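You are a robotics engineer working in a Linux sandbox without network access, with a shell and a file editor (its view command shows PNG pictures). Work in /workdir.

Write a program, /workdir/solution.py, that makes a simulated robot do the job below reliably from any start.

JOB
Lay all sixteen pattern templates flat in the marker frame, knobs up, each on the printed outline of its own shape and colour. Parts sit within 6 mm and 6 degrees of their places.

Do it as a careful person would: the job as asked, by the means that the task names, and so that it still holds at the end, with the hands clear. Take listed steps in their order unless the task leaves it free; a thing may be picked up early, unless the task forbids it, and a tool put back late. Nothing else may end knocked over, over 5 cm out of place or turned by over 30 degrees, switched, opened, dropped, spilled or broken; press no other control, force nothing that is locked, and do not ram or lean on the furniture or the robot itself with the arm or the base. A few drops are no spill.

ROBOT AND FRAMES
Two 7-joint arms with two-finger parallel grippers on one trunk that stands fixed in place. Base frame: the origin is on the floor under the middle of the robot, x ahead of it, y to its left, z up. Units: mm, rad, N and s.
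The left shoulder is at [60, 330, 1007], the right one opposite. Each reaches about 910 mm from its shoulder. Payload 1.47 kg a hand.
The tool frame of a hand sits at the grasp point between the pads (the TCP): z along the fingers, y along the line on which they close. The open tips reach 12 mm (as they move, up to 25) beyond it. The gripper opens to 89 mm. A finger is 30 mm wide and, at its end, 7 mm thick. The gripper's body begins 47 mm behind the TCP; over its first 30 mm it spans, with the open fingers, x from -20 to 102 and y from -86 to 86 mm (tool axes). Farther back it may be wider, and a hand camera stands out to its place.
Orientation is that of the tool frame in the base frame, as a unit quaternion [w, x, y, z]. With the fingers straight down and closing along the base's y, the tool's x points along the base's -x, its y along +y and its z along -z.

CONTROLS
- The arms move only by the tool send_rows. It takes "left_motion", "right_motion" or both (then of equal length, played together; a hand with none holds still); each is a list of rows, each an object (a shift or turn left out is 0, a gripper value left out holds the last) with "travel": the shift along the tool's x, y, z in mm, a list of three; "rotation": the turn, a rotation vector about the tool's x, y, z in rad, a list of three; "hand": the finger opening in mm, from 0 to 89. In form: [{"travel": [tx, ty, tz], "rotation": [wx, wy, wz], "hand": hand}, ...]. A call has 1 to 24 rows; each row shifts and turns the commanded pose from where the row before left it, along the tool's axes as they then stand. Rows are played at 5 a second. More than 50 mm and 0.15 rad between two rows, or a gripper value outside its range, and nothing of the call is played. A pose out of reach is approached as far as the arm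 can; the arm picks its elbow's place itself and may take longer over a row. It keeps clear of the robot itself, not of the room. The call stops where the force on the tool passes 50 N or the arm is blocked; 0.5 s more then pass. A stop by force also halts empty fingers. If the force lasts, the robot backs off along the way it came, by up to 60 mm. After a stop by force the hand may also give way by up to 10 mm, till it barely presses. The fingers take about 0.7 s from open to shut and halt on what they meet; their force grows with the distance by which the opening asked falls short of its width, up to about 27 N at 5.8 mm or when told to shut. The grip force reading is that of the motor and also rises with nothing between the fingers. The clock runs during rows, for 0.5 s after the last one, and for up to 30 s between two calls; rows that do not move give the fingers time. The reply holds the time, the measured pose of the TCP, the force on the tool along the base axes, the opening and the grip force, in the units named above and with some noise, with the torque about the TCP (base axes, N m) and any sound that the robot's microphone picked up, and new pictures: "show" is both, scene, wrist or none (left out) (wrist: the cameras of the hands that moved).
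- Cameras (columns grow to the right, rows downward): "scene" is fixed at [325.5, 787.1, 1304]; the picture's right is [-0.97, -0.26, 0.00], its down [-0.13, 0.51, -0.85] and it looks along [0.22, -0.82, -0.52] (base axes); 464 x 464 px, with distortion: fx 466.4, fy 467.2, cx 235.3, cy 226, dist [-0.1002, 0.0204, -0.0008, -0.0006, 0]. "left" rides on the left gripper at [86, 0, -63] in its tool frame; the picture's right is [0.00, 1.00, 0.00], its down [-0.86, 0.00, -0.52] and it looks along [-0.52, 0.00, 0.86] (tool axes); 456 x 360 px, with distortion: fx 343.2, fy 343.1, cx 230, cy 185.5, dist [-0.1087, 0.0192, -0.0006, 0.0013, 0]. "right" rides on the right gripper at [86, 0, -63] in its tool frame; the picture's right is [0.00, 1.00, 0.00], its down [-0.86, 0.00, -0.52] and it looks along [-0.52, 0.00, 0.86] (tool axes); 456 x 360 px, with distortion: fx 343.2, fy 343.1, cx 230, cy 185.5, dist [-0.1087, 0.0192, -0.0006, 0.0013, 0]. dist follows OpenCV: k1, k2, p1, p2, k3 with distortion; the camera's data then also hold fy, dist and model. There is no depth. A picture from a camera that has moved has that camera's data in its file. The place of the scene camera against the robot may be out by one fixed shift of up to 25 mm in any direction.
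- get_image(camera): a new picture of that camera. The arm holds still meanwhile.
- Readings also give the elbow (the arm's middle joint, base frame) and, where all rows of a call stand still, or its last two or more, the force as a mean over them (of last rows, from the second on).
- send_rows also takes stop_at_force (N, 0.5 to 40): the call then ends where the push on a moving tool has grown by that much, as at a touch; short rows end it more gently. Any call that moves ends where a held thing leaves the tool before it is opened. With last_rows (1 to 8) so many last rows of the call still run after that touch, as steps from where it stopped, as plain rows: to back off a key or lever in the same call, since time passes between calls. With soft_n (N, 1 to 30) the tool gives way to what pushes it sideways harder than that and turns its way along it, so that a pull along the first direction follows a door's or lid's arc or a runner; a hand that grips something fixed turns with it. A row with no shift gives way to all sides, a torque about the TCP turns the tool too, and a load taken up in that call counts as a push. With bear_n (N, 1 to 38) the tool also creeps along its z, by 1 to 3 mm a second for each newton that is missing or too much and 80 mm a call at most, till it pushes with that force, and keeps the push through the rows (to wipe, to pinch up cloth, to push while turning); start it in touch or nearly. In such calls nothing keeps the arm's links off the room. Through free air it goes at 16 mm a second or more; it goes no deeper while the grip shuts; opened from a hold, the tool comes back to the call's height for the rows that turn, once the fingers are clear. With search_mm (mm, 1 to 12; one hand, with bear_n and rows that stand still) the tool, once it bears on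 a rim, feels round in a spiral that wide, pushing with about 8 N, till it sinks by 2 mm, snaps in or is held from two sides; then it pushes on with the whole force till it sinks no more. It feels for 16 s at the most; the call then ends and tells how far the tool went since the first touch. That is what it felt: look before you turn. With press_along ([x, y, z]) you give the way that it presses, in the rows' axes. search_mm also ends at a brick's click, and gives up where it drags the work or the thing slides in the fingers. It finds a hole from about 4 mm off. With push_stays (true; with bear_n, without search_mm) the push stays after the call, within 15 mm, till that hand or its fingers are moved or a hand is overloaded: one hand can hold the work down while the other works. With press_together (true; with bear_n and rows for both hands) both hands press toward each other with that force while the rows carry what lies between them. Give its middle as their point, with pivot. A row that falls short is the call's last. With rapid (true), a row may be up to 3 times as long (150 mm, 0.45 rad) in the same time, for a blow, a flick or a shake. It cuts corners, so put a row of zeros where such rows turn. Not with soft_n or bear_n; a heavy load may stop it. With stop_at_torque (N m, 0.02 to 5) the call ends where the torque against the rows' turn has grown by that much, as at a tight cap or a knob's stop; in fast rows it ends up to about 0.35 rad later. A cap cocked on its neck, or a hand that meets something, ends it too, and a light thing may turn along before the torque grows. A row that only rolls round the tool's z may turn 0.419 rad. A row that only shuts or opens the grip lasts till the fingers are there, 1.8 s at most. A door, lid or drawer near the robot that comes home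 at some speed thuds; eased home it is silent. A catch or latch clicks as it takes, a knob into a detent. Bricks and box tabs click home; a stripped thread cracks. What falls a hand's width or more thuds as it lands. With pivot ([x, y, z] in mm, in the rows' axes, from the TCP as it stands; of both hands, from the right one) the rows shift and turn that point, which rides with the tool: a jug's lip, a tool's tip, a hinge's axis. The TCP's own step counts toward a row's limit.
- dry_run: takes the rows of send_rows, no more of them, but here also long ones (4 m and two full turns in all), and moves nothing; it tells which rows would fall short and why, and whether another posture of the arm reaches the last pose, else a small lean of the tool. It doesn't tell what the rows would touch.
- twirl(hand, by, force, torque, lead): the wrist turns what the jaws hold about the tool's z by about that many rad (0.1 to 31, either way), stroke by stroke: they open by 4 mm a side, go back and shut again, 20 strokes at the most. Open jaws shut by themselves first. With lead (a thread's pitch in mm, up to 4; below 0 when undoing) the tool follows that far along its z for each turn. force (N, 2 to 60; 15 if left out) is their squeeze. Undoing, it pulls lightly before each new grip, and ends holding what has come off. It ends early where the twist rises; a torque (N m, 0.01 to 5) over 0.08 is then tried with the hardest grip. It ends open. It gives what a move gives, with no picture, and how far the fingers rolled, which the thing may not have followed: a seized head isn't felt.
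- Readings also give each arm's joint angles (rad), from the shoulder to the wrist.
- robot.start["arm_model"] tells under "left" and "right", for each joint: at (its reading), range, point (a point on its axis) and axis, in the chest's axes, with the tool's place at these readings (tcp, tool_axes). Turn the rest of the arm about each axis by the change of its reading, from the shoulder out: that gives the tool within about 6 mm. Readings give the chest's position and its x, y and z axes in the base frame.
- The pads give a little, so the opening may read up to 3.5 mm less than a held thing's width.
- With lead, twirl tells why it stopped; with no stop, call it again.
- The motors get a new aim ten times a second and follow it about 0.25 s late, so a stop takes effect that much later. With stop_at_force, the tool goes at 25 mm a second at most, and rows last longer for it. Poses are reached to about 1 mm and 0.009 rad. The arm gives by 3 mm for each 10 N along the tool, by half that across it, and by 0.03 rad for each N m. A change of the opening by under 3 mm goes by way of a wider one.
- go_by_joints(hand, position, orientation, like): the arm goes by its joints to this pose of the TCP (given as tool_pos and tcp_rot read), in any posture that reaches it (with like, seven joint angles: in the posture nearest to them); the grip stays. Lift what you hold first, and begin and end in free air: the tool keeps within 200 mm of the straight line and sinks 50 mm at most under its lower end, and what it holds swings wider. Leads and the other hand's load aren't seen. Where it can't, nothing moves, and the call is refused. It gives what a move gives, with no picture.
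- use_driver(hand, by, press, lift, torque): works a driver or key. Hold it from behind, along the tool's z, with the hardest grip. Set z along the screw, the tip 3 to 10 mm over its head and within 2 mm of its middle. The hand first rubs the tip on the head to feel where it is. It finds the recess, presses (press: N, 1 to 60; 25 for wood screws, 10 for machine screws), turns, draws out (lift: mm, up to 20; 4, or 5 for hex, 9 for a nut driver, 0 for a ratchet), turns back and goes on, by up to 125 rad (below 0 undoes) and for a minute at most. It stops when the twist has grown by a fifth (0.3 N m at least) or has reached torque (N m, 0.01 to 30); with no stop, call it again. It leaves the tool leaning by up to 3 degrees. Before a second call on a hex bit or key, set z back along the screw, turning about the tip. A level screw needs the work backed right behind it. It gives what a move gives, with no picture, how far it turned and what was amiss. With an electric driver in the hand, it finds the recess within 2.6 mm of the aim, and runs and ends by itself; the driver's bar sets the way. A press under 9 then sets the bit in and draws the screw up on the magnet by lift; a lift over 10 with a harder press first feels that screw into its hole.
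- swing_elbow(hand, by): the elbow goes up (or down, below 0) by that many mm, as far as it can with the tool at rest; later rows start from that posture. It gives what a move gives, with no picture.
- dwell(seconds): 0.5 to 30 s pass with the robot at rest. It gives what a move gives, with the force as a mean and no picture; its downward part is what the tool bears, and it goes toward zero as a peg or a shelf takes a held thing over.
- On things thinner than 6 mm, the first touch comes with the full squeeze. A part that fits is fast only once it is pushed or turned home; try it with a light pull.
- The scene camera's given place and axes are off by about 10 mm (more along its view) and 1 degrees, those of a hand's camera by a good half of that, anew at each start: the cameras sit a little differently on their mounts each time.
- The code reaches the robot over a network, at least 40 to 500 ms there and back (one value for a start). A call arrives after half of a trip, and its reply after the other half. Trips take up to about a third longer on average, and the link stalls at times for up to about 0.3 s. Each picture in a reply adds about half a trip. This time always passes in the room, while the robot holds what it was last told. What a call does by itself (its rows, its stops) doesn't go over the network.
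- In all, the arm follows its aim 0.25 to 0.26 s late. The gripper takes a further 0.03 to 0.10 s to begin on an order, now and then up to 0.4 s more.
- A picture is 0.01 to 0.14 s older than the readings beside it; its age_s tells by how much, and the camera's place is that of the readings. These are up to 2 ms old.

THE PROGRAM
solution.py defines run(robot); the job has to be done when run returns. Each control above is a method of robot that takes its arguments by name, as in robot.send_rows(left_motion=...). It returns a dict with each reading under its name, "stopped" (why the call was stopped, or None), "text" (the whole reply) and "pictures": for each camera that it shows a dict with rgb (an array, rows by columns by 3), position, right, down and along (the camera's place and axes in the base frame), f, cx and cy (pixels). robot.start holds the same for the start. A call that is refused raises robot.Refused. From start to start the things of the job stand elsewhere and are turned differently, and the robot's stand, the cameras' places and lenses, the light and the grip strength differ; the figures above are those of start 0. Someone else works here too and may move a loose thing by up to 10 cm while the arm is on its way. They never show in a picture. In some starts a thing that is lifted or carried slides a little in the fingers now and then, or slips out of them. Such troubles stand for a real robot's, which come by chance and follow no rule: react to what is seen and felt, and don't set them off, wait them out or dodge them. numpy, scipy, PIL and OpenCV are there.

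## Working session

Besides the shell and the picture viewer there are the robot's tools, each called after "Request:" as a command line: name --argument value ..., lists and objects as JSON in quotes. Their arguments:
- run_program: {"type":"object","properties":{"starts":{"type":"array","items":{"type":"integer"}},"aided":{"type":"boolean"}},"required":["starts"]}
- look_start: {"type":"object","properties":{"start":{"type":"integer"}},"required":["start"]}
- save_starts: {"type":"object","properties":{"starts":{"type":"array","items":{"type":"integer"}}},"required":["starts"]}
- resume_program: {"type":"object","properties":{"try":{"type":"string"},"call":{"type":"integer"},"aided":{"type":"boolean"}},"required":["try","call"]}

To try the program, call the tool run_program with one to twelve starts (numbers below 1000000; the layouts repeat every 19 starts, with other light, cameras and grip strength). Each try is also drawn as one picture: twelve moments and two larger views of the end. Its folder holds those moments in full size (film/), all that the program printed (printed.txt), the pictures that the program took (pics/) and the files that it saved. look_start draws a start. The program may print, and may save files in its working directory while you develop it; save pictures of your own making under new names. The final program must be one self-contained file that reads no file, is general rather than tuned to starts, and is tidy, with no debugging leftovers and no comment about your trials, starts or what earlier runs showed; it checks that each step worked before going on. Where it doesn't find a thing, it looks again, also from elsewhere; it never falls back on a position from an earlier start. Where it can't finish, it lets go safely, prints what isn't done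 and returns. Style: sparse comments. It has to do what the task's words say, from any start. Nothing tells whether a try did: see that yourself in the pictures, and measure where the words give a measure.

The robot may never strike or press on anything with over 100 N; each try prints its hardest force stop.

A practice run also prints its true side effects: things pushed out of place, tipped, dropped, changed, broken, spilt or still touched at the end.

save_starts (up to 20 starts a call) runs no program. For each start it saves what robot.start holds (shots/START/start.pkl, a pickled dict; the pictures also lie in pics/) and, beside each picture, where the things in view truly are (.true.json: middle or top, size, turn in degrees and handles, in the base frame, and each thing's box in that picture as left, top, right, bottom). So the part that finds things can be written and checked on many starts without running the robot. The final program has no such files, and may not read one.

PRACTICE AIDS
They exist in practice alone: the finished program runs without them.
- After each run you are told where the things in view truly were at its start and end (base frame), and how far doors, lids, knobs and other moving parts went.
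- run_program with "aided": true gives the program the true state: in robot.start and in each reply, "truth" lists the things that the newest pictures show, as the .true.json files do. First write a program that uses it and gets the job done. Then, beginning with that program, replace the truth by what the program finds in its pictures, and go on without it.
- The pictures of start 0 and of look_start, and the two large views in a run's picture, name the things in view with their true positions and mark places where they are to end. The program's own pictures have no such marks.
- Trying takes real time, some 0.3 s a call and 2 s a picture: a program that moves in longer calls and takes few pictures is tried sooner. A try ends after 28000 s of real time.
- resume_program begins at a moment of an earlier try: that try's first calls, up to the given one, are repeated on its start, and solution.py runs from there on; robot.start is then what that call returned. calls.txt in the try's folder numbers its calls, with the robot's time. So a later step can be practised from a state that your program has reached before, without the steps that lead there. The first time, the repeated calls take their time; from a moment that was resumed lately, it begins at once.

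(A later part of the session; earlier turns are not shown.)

Request:
run_program --starts '[8]'

```text
start 8: the program ran to its end; ended at 45 s after 27 calls; force stops 0; side effects: none; picture: runs/006_start8/film.png
truly, at the start (base frame, mm): marker frame middle [678.0, -73.0, 758.0], turned -91.0 degrees; orange back template middle [798.0, 259.0, 763.0], turned -85.0 degrees; orange front template middle [844.0, -276.0, 763.0], turned 91.0 degrees; orange zip facing template middle [740.0, -456.0, 763.0], turned 140.0 degrees; orange band template middle [610.0, 134.0, 763.0], turned -1.0 degrees; teal zip facing template middle [543.0, 223.0, 763.0], turned 115.0 degrees; teal back template middle [656.0, -561.0, 751.0], turned -83.0 degrees; teal front template middle [841.0, 149.0, 763.0], turned -2.0 degrees; teal flap template middle [724.0, -312.0, 763.0], turned -91.0 degrees; teal band template middle [726.0, 123.0, 763.0], turned 8.0 degrees; orange gusset template middle [652.0, 217.0, 763.0], turned 138.0 degrees; orange gusset template middle [650.0, -331.0, 763.0], turned -9.0 degrees; orange flap template middle [549.0, -559.0, 757.0], turned 88.0 degrees; teal gusset template middle [863.0, -407.0, 759.0], turned -23.0 degrees; teal gusset template middle [685.0, 405.0, 751.0], turned 60.0 degrees; orange tab template middle [564.0, 400.0, 751.0], turned -107.0 degrees
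truly, at the end (base frame, mm): marker frame middle [678.0, -73.0, 758.0], turned -91.0 degrees; orange back template middle [798.0, 259.0, 763.0], turned -85.0 degrees; orange front template middle [844.0, -276.0, 763.0], turned 91.0 degrees; orange zip facing template middle [740.0, -456.0, 763.0], turned 140.0 degrees; orange band template middle [610.0, 134.0, 763.0], turned -1.0 degrees; teal zip facing template middle [543.0, 223.0, 763.0], turned 115.0 degrees; teal back template middle [656.0, -561.0, 751.0], turned -83.0 degrees; teal front template middle [841.0, 149.0, 763.0], turned -2.0 degrees; teal flap template middle [724.0, -312.0, 763.0], turned -91.0 degrees; teal band template middle [726.0, 123.0, 763.0], turned 8.0 degrees; orange gusset template middle [652.0, 217.0, 763.0], turned 138.0 degrees; orange gusset template middle [650.0, -331.0, 763.0], turned -9.0 degrees; orange flap template middle [549.0, -559.0, 757.0], turned 88.0 degrees; teal gusset template middle [863.0, -407.0, 759.0], turned -23.0 degrees; teal gusset template middle [685.0, 405.0, 751.0], turned 60.0 degrees; orange tab template middle [564.0, 400.0, 751.0], turned -107.0 degrees
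first 7.2356763 (np.float64(518.0), np.float64(0.04000000000000001)) 96127.805 [680. -75.] -92.0
left [(0, 31), (0, 40), (30, 40)] False
left [(80, 10), (120, 10), (60, 25)] False
left [(-80, 10), (-120, 10), (-60, 25)] False
left [(150, -12), (150, -20), (-150, -20)] False
left [(-150, 25), (-120, 25), (0, 48), (90, 35)] False
left [388. 210. 760.] True
left [388. 390. 760.] True
left [178. 390. 760.] True
left [178. 210. 760.] False
{'stopped': None, 'text': 'every row is in reach', 'every row is in reach': '', 'pictures': {}}
{'stopped': None, 'text': 'left hand would fall short: row 1 (row 1: the arm is stretched; short by 363.0 mm and 0.0 rad; no clear posture reaches the last pose from here)', 'left hand would fall short': 'row 1 (row 1: the arm is stretched; short by 363.0 mm and 0.0 rad; no clear posture reaches the last pose from here)', 'pictures': {}}
right [(0, 31), (0, 40), (30, 40)] False
right [(80, 10), (120, 10), (60, 25)] False
right [(-80, 10), (-120, 10), (-60, 25)] False
right [(-150, -12), (-150, -20), (150, -20)] False
right [(150, 25), (120, 25), (0, 48), (90, 35)] False
right [ 388. -290.  760.] True
right [ 388. -470.  760.] True
right [ 178. -470.  760.] False
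right [ 178. -290.  760.] True
{'stopped': None, 'text': 'every row is in reach', 'every row is in reach': '', 'pictures': {}}
{'stopped': None, 'text': 'right hand would fall short: row 1 (row 1: the arm is stretched; short by 362.0 mm and 0.0 rad; no clear posture reaches the last pose from here)', 'right hand would fall short': 'row 1 (row 1: the arm is stretched; short by 362.0 mm and 0.0 rad; no clear posture reaches the last pose from here)', 'pictures': {}}
```

```bash
cd /workdir; ls; wc -l src/*.py; cat src/p1_geom.py
```

```text
ba1.pkl
ba1.py
ba2.py
base_explore.py
dev.py
exarm.py
he.py
he2.py
kin.py
model.py
mont.py
pics
recorder.py
runs
shots
solution.py
src
start0
t1.py
tools.py
v
  224 src/p1_geom.py
  353 src/p2_vision.py
  256 src/p3_motion.py
  103 src/p4_survey.py
  936 total
"""Lays the sixteen pattern templates on their printed outlines in the marker frame."""
import cv2
import numpy as np
from scipy.ndimage import gaussian_filter1d
from scipy.optimize import least_squares
from scipy.spatial.transform import Rotation

UP = np.array([0.0, 0.0, 1.0])


# ---------------------------------------------------------------- poses

def pose(p=(0, 0, 0), rot=(0, 0, 0)):
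    T = np.eye(4)
    T[:3, :3] = Rotation.from_rotvec(rot).as_matrix() if np.ndim(rot) == 1 else rot
    T[:3, 3] = p
    return T


def level(p, yaw):
    return pose(p, UP * yaw)


def inv(T):
    return pose(-T[:3, :3].T @ T[:3, 3], T[:3, :3].T)


def shifted(T, by):
    T = T.copy()
    T[..., :3, 3] += by
    return T


def apply(T, points):
    return points @ T[:3, :3].T + T[:3, 3]


def rotvec(R):
    return Rotation.from_matrix(R[..., :3, :3]).as_rotvec()


def yaw_of(T):
    return np.arctan2(T[1, 0] - T[0, 1], T[0, 0] + T[1, 1])


def tilt_of(T):
    return np.arccos(np.clip(T[2, 2], -1, 1))


def wrap(angle):
    return (angle + np.pi) % (2 * np.pi) - np.pi


def unit(v):
    return v / np.maximum(np.linalg.norm(v, axis=-1, keepdims=True), 1e-9)


def raised(points, z):
    return np.concatenate([points, np.broadcast_to(z, points.shape[:-1])[..., None]], -1)


def tool_turn(azimuth, lean):
    """Fingers down, leaning toward the azimuth; with lean > 0 the camera is on the high side."""
    c, s = np.cos(lean), np.sin(lean)
    return level((0, 0, 0), azimuth)[:3, :3] @ np.array([[c, 0, s], [0, -1, 0], [s, 0, -c]])


# ---------------------------------------------------------------- the kit

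PLATE, HEIGHT, KNOB = 5.0, 23.0, 7.0
FRAME_INNER, FRAME_OUTER = np.array([150.5, 105.5]), np.array([162.5, 117.5])
FRAME_BASE, FRAME_RIM = 8.0, 5.0
BOARD_HALF, BOARD_THICK = np.array([175.0, 440.0]), 12.0


def rectangle(x0, y0, x1, y1):
    return np.array([(x0, y0), (x1, y0), (x1, y1), (x0, y1)], float)


def rounded(w, h, r):
    a = np.linspace(0, np.pi / 2, 6)
    right = np.stack([w - r + r * np.cos(a), h - r + r * np.sin(a)], 1)
    return np.vstack([[(0, 0), (w, 0)], right, right[::-1] * (-1, 1) + (w, 0)])


def pointed(w, h, tip):
    return [(tip, 0), (w - tip, 0), (w, h / 2), (w - tip, h), (tip, h), (0, h / 2)]


def normals(outline):
    e = unit(np.roll(outline, -1, 0) - outline)
    return np.stack([e[:, 1], -e[:, 0]], 1)


def inset(outline, by):
    n = normals(outline)
    m = np.roll(n, 1, 0)
    return outline - by * (n + m) / (1 + (n * m).sum(1))[:, None]


def edge_points(outline, spacing, margin):
    points, outward = [], []
    for a, b, n in zip(outline, np.roll(outline, -1, 0), normals(outline)):
        length = np.linalg.norm(b - a)
        count = int((length - 2 * margin) / spacing) + 1
        for t in np.linspace(margin, length - margin, count) if count > 1 else [length / 2]:
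            points.append(a + (b - a) * t / length)
            outward.append(n)
    return np.array(points), np.array(outward)


class Solid:
    """An upright convex prism at a pose."""

    def __init__(self, outline, low, high, T, colour=None):
        n = normals(outline)
        faces = np.vstack([raised(n, 0.0), UP, -UP])
        self.faces = faces @ T[:3, :3].T
        self.offsets = np.r_[(n * outline).sum(1), high, -low] + self.faces @ T[:3, 3]
        self.corners = apply(T, np.vstack([raised(outline, low), raised(outline, high)]))
        self.low, self.high = self.corners.min(0), self.corners.max(0)
        self.colour = colour

    def distance(self, points):
        return (points @ self.faces.T - self.offsets).max(-1)

    def crossed(self, points, eye, margin, begin=0.0):
        depth = self.offsets + margin - points @ self.faces.T
        rate = (eye - points) @ self.faces.T
        t = depth / np.where(abs(rate) < 1e-9, 1e-9, rate)
        enter = np.where(rate < -1e-9, t, -np.inf).max(1)
        leave = np.where(rate < -1e-9, np.inf, t).min(1)
        return np.maximum(enter, begin) < np.minimum(leave, 1.0)


RING = np.stack([np.cos(np.arange(16) * np.pi / 8), np.sin(np.arange(16) * np.pi / 8)], 1)


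class Shape:
    """A template's outline about its knob, which stands on the centroid."""

    def __init__(self, name, cell, symmetric=False):
        cell = np.array(cell, float)
        m = cv2.moments(cell.astype(np.float32))
        self.centroid = np.array([m["m10"], m["m01"]]) / m["m00"]
        self.name, self.colour, self.area = name, name.split()[0], m["m00"]
        self.outline = inset(cell, 0.5) - self.centroid
        self.turns = (0.0, np.pi) if symmetric else (0.0,)
        self.points, self.outward = edge_points(self.outline, 3.0, 2.0)
        self.rim = np.vstack([self.outline, self.points])
        self.radius = np.linalg.norm(self.outline, axis=1).max()

    def solids(self, T):
        return [Solid(self.outline, 0, PLATE, T, self.colour), Solid(RING * KNOB, PLATE, HEIGHT, T)]


SHAPES = {s.name: s for s in [
    Shape("orange back", rounded(110, 90, 24)),
    Shape("orange front", rounded(110, 60, 24)),
    Shape("orange zip facing", rectangle(0, 0, 110, 30), True),
    Shape("orange band", pointed(110, 30, 11), True),
    Shape("orange gusset", [(0, 0), (60, 0), (40, 90), (0, 90)]),
    Shape("orange flap", [(0, 0), (100, 0), (84, 45), (16, 45)]),
    Shape("orange tab", [(0, 0), (36, 0), (36, 25.5), (26, 37.5), (10, 37.5), (0, 25.5)]),
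    Shape("teal back", rounded(90, 72, 20)),
    Shape("teal front", rounded(90, 48, 20)),
    Shape("teal zip facing", rectangle(0, 0, 90, 26), True),
    Shape("teal band", pointed(90, 26, 11), True),
    Shape("teal gusset", [(0, 0), (38, 0), (26, 75), (0, 75)]),
    Shape("teal flap", [(0, 0), (90, 0), (76, 38), (14, 38)]),
]}


class Slot:
    """A printed outline in the frame's axes, and how far its template is packed toward the rim."""

    def __init__(self, name, corner, degrees, pack):
        self.shape = SHAPES[name]
        self.T = level((*corner, 0), np.radians(degrees)) @ pose((*self.shape.centroid, 0))
        self.outline = apply(self.T, raised(self.shape.outline, 0.0))[:, :2]
        self.pack = np.array(pack, float)


# In laying order. Packing outward gathers the 1 mm gaps round the last piece of each column.
SLOTS = [
    Slot("orange back", (-40, 105), 180, (-1, 1)),
    Slot("orange band", (-150, -105), 0, (-1, -1)),
    Slot("orange zip facing", (-150, -75), 0, (-1, -2)),
    Slot("orange front", (-150, -45), 0, (-1, 0)),
    Slot("orange gusset", (150, 105), 180, (1, 1)),
    Slot("orange gusset", (50, 15), 0, (2, 1)),
    Slot("orange tab", (114, -105), 0, (1, -1)),
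    Slot("orange tab", (150, -30), 180, (1, -1.5)),
    Slot("teal gusset", (114, -30), 180, (1.7, -1)),
    Slot("teal gusset", (50, -105), 0, (2, -1)),
    Slot("orange flap", (150, 15), 180, (1, 0)),
    Slot("teal zip facing", (-40, 79), 0, (0, 1)),
    Slot("teal band", (-40, -105), 0, (0, -1)),
    Slot("teal flap", (50, -41), 180, (0, -2)),
    Slot("teal back", (-40, 7), 0, (0, 2)),
    Slot("teal front", (50, 7), 180, (0, 0)),
]


def rim_solids(T):
    (a, b), (c, d) = FRAME_INNER, FRAME_OUTER
    bars = [(-c, -d, -a, d), (a, -d, c, d), (-c, -d, c, -b), (-c, b, c, d)]
    return [Solid(rectangle(*bar), -FRAME_BASE, FRAME_RIM, T) for bar in bars]


# ---------------------------------------------------------------- the gripper

FINGERTIP = 25.3
CAMERA = pose((86, 0, -63), np.array([[0, -0.8556, -0.5176], [1, 0, 0], [0, -0.5176, 0.8556]]))


def finger_solids(tool, gap):
    solids = []
    for side in (1, -1):
        for x, thick, low, high in ((15, 7, -25, FINGERTIP), (15, 13, -25, 13), (14, 24, -50, -12)):
            y0, y1 = sorted((side * gap / 2, side * (gap / 2 + thick)))
            drop = (gap - 10) ** 2 / 470
            solids.append(Solid(rectangle(-x, y0, x, y1), low - drop, high - drop, tool))
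    return solids
```

```bash
cd /workdir; cat src/p2_vision.py
```

```text
# ---------------------------------------------------------------- pictures

class View:
    """An undistorted hand-camera picture and the camera's pose."""

    PAD = 14

    def __init__(self, picture, tool, gap):
        self.tool, self.gap = tool, gap
        self.axes = Rotation.from_matrix(
            np.column_stack([picture["right"], picture["down"], picture["along"]])).as_matrix()
        self.f = picture["f"]
        self.centre = np.array([picture["cx"], picture["cy"]]) + self.PAD
        lens = np.array([[self.f, 0, picture["cx"]], [0, picture.get("fy", self.f), picture["cy"]], [0, 0, 1]])
        ideal = np.array([[self.f, 0, self.centre[0]], [0, self.f, self.centre[1]], [0, 0, 1]])
        h, w = picture["rgb"].shape[:2]
        u, v = cv2.initUndistortRectifyMap(lens, np.array(picture.get("dist", np.zeros(5)), float), None, ideal,
                                           (w + 2 * self.PAD, h + 2 * self.PAD), cv2.CV_32FC1)
        self.raw = cv2.remap(picture["rgb"], u, v, cv2.INTER_CUBIC, borderMode=cv2.BORDER_REPLICATE)
        self.inside = ((u > 1) & (u < w - 2) & (v > 1) & (v < h - 2)).astype(np.uint8)
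        self.inside[[0, -1]] = self.inside[:, [0, -1]] = 0
        self.calibrate(pose(CAMERA[:3, :3].T @ CAMERA[:3, 3]), np.ones(3))

    def calibrate(self, mount, gains):
        self.place(pose(self.tool[:3, 3], self.axes) @ mount)
        self.gains = gains.astype(np.float32)
        fingers = self.cover(finger_solids(self.tool, self.gap))
        self.clear = cv2.erode(self.inside & ~fingers, np.ones((7, 7), np.uint8)) > 0

    def place(self, T):
        self.T, self.back, self.eye = T, inv(T), T[:3, 3]

    @property
    def rgb(self):
        return self.raw * self.gains

    def project(self, points):
        X = apply(self.back, points)
        return self.centre + self.f * X[..., :2] / np.maximum(X[..., 2:], 1.0)

    def rays(self, pixels):
        return raised((pixels - self.centre) / self.f, 1.0) @ self.T[:3, :3].T

    def on_plane(self, pixels, z):
        d = self.rays(pixels)
        return self.eye + d * ((z - self.eye[2]) / np.minimum(d[..., 2], -1e-3))[..., None]

    def sees(self, points):
        u, v = np.rint(self.project(points)).astype(int).T
        h, w = self.clear.shape
        return self.clear[np.clip(v, 0, h - 1), np.clip(u, 0, w - 1)]

    def cover(self, solids):
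        mask = np.zeros(self.inside.shape, np.uint8)
        for solid in solids:
            pixels = np.clip(self.project(solid.corners), -2000, 2000)
            cv2.fillConvexPoly(mask, cv2.convexHull(np.rint(pixels * 8).astype(np.int32)), 1, shift=3)
        return mask

    def sample(self, pixels):
        pixels = pixels.astype(np.float32)
        return cv2.remap(self.raw, pixels[..., 0], pixels[..., 1], cv2.INTER_LINEAR) * self.gains

    def visible(self, points, solids, margin, colour=None):
        """Points in sight; plates of the given colour spoil them from behind too."""
        ok = self.sees(points)
        for solid in solids:
            if ok.any():
                begin = -1.0 if colour and solid.colour == colour else 0.0
                ok[ok] = ~solid.crossed(points[ok], self.eye, margin, begin)
        return ok


def tint(rgb, colour):
    r, g, b = np.moveaxis(rgb, -1, 0)
    if colour == "orange":
        return (1.5 * r - g - 0.5 * b) / (r + g + b + 20)
    return (g + b - 2 * r) / (r + g + b + 20)


def brightness(rgb):
    return np.log(rgb.max(-1) + 10)


def colour_mask(view, colour):
    rgb = cv2.GaussianBlur(view.rgb, (0, 0), 0.7)
    return (tint(rgb, colour) > 0.27) & (rgb.max(-1) > 30) & view.clear


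# ---------------------------------------------------------------- edge measurements

class Marks:
    """Points of a model, each with the picture line on which it was found."""

    def __init__(self, view, points, normal, pixel, sigma, tried):
        self.view, self.points, self.normal = view, points, normal
        self.pixel, self.sigma, self.tried = pixel, sigma, tried

    def residual(self, T):
        return ((self.view.project(apply(T, self.points)) - self.pixel) * self.normal).sum(1)

    def jacobian(self, T):
        C = self.view.back @ T
        X = apply(C, self.points)
        g = np.c_[self.normal, -(self.normal * X[:, :2]).sum(1) / X[:, 2]] * (self.view.f / X[:, 2:])
        g = g @ C[:3, :3]
        return np.hstack([g, np.cross(self.points, g)])


def picture_normals(view, T, points, along, outward):
    pixel = view.project(apply(T, points))
    t = unit(view.project(apply(T, points + 0.1 * along)) - pixel)
    n = np.stack([-t[:, 1], t[:, 0]], 1)
    out = view.project(apply(T, points + 0.1 * outward)) - pixel
    return pixel, n * np.where((n * out).sum(1) < 0, -1, 1)[:, None]


def find_steps(view, T, points, along, outward, sigma, feature, least, reach):
    """Finds where a feature falls by at least so much on the way out across each point's edge."""
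    if not len(points):
        return Marks(view, points, np.zeros((0, 2)), np.zeros((0, 2)), sigma, 0)
    pixel, n = picture_normals(view, T, points, along, outward)
    side = np.stack([-n[:, 1], n[:, 0]], 1)[:, None] * 0.7

    def profile(t):
        line = pixel[:, None] + n[:, None] * t[..., None]
        return (view.sample(line - side) + view.sample(line + side)) / 2

    t = np.arange(-2 * reach - 5, 2 * reach + 6) / 2
    windows = np.lib.stride_tricks.sliding_window_view(feature(profile(t[None])), 11, axis=1)
    fall = windows @ np.array([1, 2, 3, 3, 2, 0, -2, -3, -3, -2, -1]) / 11
    t = t[5:-5]
    best = (fall * np.exp(-0.3 * (t / reach) ** 2)).argmax(1)
    ok = (fall[np.arange(len(best)), best] > least) & (best > 0) & (best < len(t) - 1)
    at = t[best]
    for _ in range(2):
        colours = profile(at[:, None] + np.linspace(-2, 2, 9))
        span = colours[:, 0] - colours[:, -1]
        power = (span ** 2).sum(1) + 1e-6
        share = np.clip(((colours - colours[:, -1:]) * span[:, None]).sum(2) / power[:, None], 0, 1)
        at = at + (share.sum(1) - 0.5) / 2 - 2
    ok &= (power > 12 ** 2) & (abs(at - t[best]) < 1.8)
    return Marks(view, points[ok], n[ok], (pixel + n * at[:, None])[ok], sigma[ok], len(points))


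def flat_directions(outward):
    return raised(np.stack([-outward[:, 1], outward[:, 0]], 1), 0.0), raised(outward, 0.0)


def plate_marks(view, T, shape, solids, reach):
    eye = apply(inv(T), view.eye)
    facing = ((eye[:2] - shape.points) * shape.outward).sum(1)
    distance = np.linalg.norm(eye - raised(shape.points, 0.0), axis=1)
    width = np.maximum(facing, 0) * PLATE * view.f / distance ** 2
    # A side face of a few pixels blurs into its two edges.
    blurred = np.clip(5 - width, 0, 1)
    points = raised(shape.points, np.where(facing > 0, blurred * PLATE / 2, PLATE))
    if eye[2] < 0:
        points[:, 2] = PLATE - points[:, 2]
    sigma = 0.35 + 0.4 * width * blurred + 0.2 * (facing > 0)
    ok = view.visible(apply(T, points), solids + shape.solids(T)[1:], 3 * distance.mean() / view.f, shape.colour)
    along, outward = flat_directions(shape.outward[ok])
    return find_steps(view, T, points[ok], along, outward, sigma[ok], lambda c: tint(c, shape.colour), 0.08, reach)


def knob_marks(view, T, solids, reach):
    eye = apply(inv(T), view.eye)
    facing = ((eye[:2] - RING * KNOB) * RING).sum(1) > 0
    points = raised(RING * KNOB, np.where(facing, PLATE, HEIGHT - 1.0))
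    along, outward = flat_directions(RING)
    away = np.linalg.norm(eye[:2])
    if away > 0.25 * eye[2]:
        angles = np.arctan2(eye[1], eye[0]) + np.arccos(KNOB / away) * np.repeat([1, -1], 4)
        sides = np.stack([np.cos(angles), np.sin(angles)], 1)
        points = np.vstack([points, raised(sides * KNOB, np.tile(np.linspace(PLATE + 2, HEIGHT - 3, 4), 2))])
        along, outward = np.vstack([along, np.tile(UP, (8, 1))]), np.vstack([outward, raised(sides, 0.0)])
    ok = view.visible(apply(T, points), solids, 1.0)
    return find_steps(view, T, points[ok], along[ok], outward[ok], np.full(ok.sum(), 0.6),
                      lambda c: -brightness(c), 0.22, reach)


class Print:
    """The dark lines printed on the frame's floor, as brightness profiles across them."""

    ACROSS = np.arange(-20, 21) * 0.15

    def __init__(self):
        sheet = np.full((2300, 3200), 190, np.uint8)
        points, outward = [], []
        for slot in SLOTS:
            for by, shade in ((0.0, 60), (0.8, 170)):
                cv2.fillPoly(sheet, [np.rint((inset(slot.outline, by) + (160, 115)) * 160).astype(np.int32)],
                             shade, shift=4)
            p, n = edge_points(inset(slot.outline, 0.4), 4.0, 3.0)
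            keep = (abs(p) < FRAME_INNER - 3.5).all(1)
            points.append(p[keep])
            outward.append(n[keep])
        self.points, self.outward = np.vstack(points), np.vstack(outward)
        grid = ((self.points[:, None] + self.outward[:, None] * self.ACROSS[:, None] + (160, 115)) * 10)
        grid = grid.astype(np.float32)
        self.profiles = cv2.remap(sheet, grid[..., 0], grid[..., 1], cv2.INTER_LINEAR).astype(float)
        self.trend = np.linalg.qr(np.stack([np.ones(41), self.ACROSS], 1))[0]

    def marks(self, view, T, solids, reach):
        points = raised(self.points, 0.0)
        ok = view.visible(apply(T, points), solids, 2.5)
        if not ok.any():
            return Marks(view, points[ok], np.zeros((0, 2)), np.zeros((0, 2)), np.zeros(0), 0)
        points, (along, outward) = points[ok], flat_directions(self.outward[ok])
        scale = np.median(np.linalg.norm(apply(T, points) - view.eye, axis=1)) / view.f
        steps = int(reach * scale / 0.15) + 2
        line = points[:, None] + outward[:, None] * (np.arange(-20 - steps, 21 + steps) * 0.15)[:, None]
        seen = sum(view.sample(view.project(apply(T, line + along[:, None] * s))).mean(-1) for s in (-1.2, 0, 1.2))
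        extra = max(reach / 4 - 0.5, 0.01) * scale
        seen = gaussian_filter1d(seen, extra / 0.15, axis=1, mode="nearest")
        model = gaussian_filter1d(self.profiles[ok], np.hypot(0.85 * scale, extra) / 0.15, axis=1, mode="nearest")
        model = unit(model - model @ self.trend @ self.trend.T)
        windows = np.lib.stride_tricks.sliding_window_view(seen, 41, axis=1)
        windows = windows - windows @ self.trend @ self.trend.T
        match = np.einsum("nkt,nt->nk", windows, model) / (np.linalg.norm(windows, axis=2) + 3)
        best = match.argmax(1)
        k, i = np.clip(best, 1, 2 * steps - 1), np.arange(len(best))
        a, b, c = match[i, k - 1], match[i, k], match[i, k + 1]
        offset = (k - steps + 0.5 * (a - c) / np.minimum(a - 2 * b + c, -1e-9)) * 0.15
        good = (k == best) & (b > 0.75)
        _, n = picture_normals(view, T, points, along, outward)
        pixel = view.project(apply(T, points + outward * offset[:, None]))
        return Marks(view, points[good], n[good], pixel[good], np.full(good.sum(), 0.25), len(points))


PRINT = Print()
RIM_POINTS, RIM_OUTWARD = edge_points(rectangle(*-FRAME_OUTER, *FRAME_OUTER), 6.0, 4.0)


def rim_marks(view, T, solids, reach):
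    points = raised(RIM_POINTS, FRAME_RIM)
    ok = ((apply(inv(T), view.eye)[:2] - RIM_POINTS) * RIM_OUTWARD).sum(1) < 0
    ok &= view.visible(apply(T, points), solids, 1.5)
    along, outward = flat_directions(RIM_OUTWARD[ok])
    return find_steps(view, T, points[ok], along, outward, np.full(ok.sum(), 0.8), brightness, 0.2, reach)


class Fit:
    """Moves a pose onto what is measured. The prior's spread is given along its own or other axes."""

    def __init__(self, T, measure, spread, reaches, prior=None, axes=np.eye(3)):
        prior = T if prior is None else prior
        weigh = np.kron(np.eye(2), axes.T) / np.array(spread, float)[:, None]
        stiff = weigh.T @ weigh
        for reach in reaches:
            marks = measure(T, reach)
            sigma = np.concatenate([m.sigma for m in marks])
            for width in (reach / 1.5, reach / 2.5, reach / 4, reach / 4):
                r = np.concatenate([m.residual(T) for m in marks])
                J = np.vstack([m.jacobian(T) for m in marks])
                w = 1 / sigma ** 2 / (1 + (r / np.maximum(width, 1.3 * sigma)) ** 2) ** 2
                off = inv(prior) @ T
                self.information = J.T @ (J * w[:, None]) + stiff
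                step = np.linalg.solve(self.information, -J.T @ (w * r) - stiff @ np.r_[off[:3, 3], rotvec(off)])
                T = T @ pose(step[:3], step[3:])
        self.T, self.marks = T, marks
        self.found = int((abs(np.concatenate([m.residual(T) for m in marks])) < 0.4 + 1.3 * sigma).sum())
        self.tried = sum(m.tried for m in marks)
        self.share = self.found / max(self.tried, 1)
        self.error = np.sqrt(np.diag(np.linalg.inv(self.information)))


# ---------------------------------------------------------------- maps of the table

class Map:
    """Pictures laid on a level plane; rows run along x, columns along y."""

    def __init__(self, views, z, cell, low=(200, -760), high=(1020, 660)):
        self.low, self.cell = np.array(low, float), cell
        x, y = np.meshgrid(np.arange(low[0], high[0], cell), np.arange(low[1], high[1], cell), indexing="ij")
        points = raised(np.stack([x, y], -1), z)
        total, weight = np.zeros(x.shape + (3,), np.float32), np.zeros(x.shape, np.float32)
        for view in views:
            steep = unit(view.eye - points)[..., 2]
            w = view.sees(points.reshape(-1, 3)).reshape(x.shape) * steep ** 12
            total += view.sample(view.project(points)) * w[..., None]
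            weight += w
        self.known = weight > 1e-4
        self.rgb = total / np.maximum(weight, 1e-9)[..., None]

    def draw(self, polygons, yaw, half):
        size = 2 * int(half / self.cell) + 1
        image = np.zeros((size, size), np.float32)
        for outline, value in polygons:
            p = apply(level((0, 0, 0), yaw), raised(outline, 0.0))[:, 1::-1] / self.cell + size // 2
            cv2.fillPoly(image, [np.rint(p * 8).astype(np.int32)], float(value), shift=3)
        return image

    def match(self, layers, yaws, half):
        """Best place and turn for (picture, polygons) pairs, by their summed product."""
        best = (-np.inf, None, None)
        for yaw in yaws:
            score = sum(cv2.filter2D((picture * self.known).astype(np.float32), -1, self.draw(polygons, yaw, half),
                                     borderType=cv2.BORDER_CONSTANT) for picture, polygons in layers)
            at = np.unravel_index(score.argmax(), score.shape)
            if score[at] > best[0]:
                best = (score[at], self.low + np.array(at) * self.cell, yaw)
        return best[0] * self.cell ** 2, best[1], best[2]


def greenness(rgb):
    r, g, b = np.moveaxis(rgb, -1, 0)
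    return np.minimum(g - r, 1.3 * (g - b)) / (r + g + b + 20)


def mat_shade(views):
    """The colour of the dark grey mat, which fills much of any wide view."""
    pixels = np.vstack([v.raw[v.clear][::7] for v in views]).astype(float)
    total = pixels.sum(1)
    dull = pixels[(np.ptp(pixels, axis=1) < 0.07 * total + 3) & (total > 110) & (total < 330)]
    return np.median(dull, 0)


def spot_frame(chart, yaws):
    warm = tint(chart.rgb, "orange") - tint(chart.rgb, "teal")
    lit = np.clip(brightness(chart.rgb) - np.log(95), -0.25, 0.25) * 4
    hue = np.clip((warm - 0.12) / 0.15, -1, 1) * (lit > 0)
    outer = rectangle(*-FRAME_OUTER, *FRAME_OUTER)
    cells = [(slot.outline, 1 if slot.shape.colour == "orange" else -1.5) for slot in SLOTS]
    return chart.match([(hue, cells), (lit, [(inset(outer, -15), -0.7), (outer, 0.35)])], yaws, 225)


def spot_wall(chart):
    """The line where the green table top ends at the light wall: x = a + b y."""
    green = cv2.GaussianBlur(np.clip(greenness(chart.rgb), -0.02, 0.06), (0, 0), 0.8)
    plain = chart.known & (tint(chart.rgb, "orange") < 0.15) & (tint(chart.rgb, "teal") < 0.2)
    k, far = 3, 12
    fall = np.zeros_like(green)
    fall[k:-far] = (green[:-k - far] - green[2 * k:k - far]) * (
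        plain[:-k - far] & plain[2 * k:k - far] & plain[k + far:] & (chart.rgb[k + far:].mean(-1) > 100))
    y = chart.low[1] + np.arange(fall.shape[1]) * chart.cell
    rows, columns = np.indices(fall.shape, np.float32)
    best = (-np.inf, None, None)
    for slope in np.linspace(-0.1, 0.1, 81):
        score = cv2.remap(fall, columns, rows + np.float32(slope * y / chart.cell), cv2.INTER_LINEAR).sum(1)
        if score.max() > best[0]:
            best = (score.max(), chart.low[0] + score.argmax() * chart.cell, slope)
    return best[0] * chart.cell, best[1], best[2]


def spot_board(chart, yaws):
    grey = (tint(chart.rgb, "orange") < 0.15) & (tint(chart.rgb, "teal") < 0.2)
    green = np.clip((greenness(chart.rgb) - 0.02) / 0.015, -1, 1)
    mat = np.where(green < 0, -green * (chart.rgb.max(-1) < 110), -green) * grey
    outline = rectangle(*-BOARD_HALF, *BOARD_HALF)
    return chart.match([(mat, [(inset(outline, -20), -1), (outline, 1), (inset(outline, 20), 0)])], yaws, 480)
```

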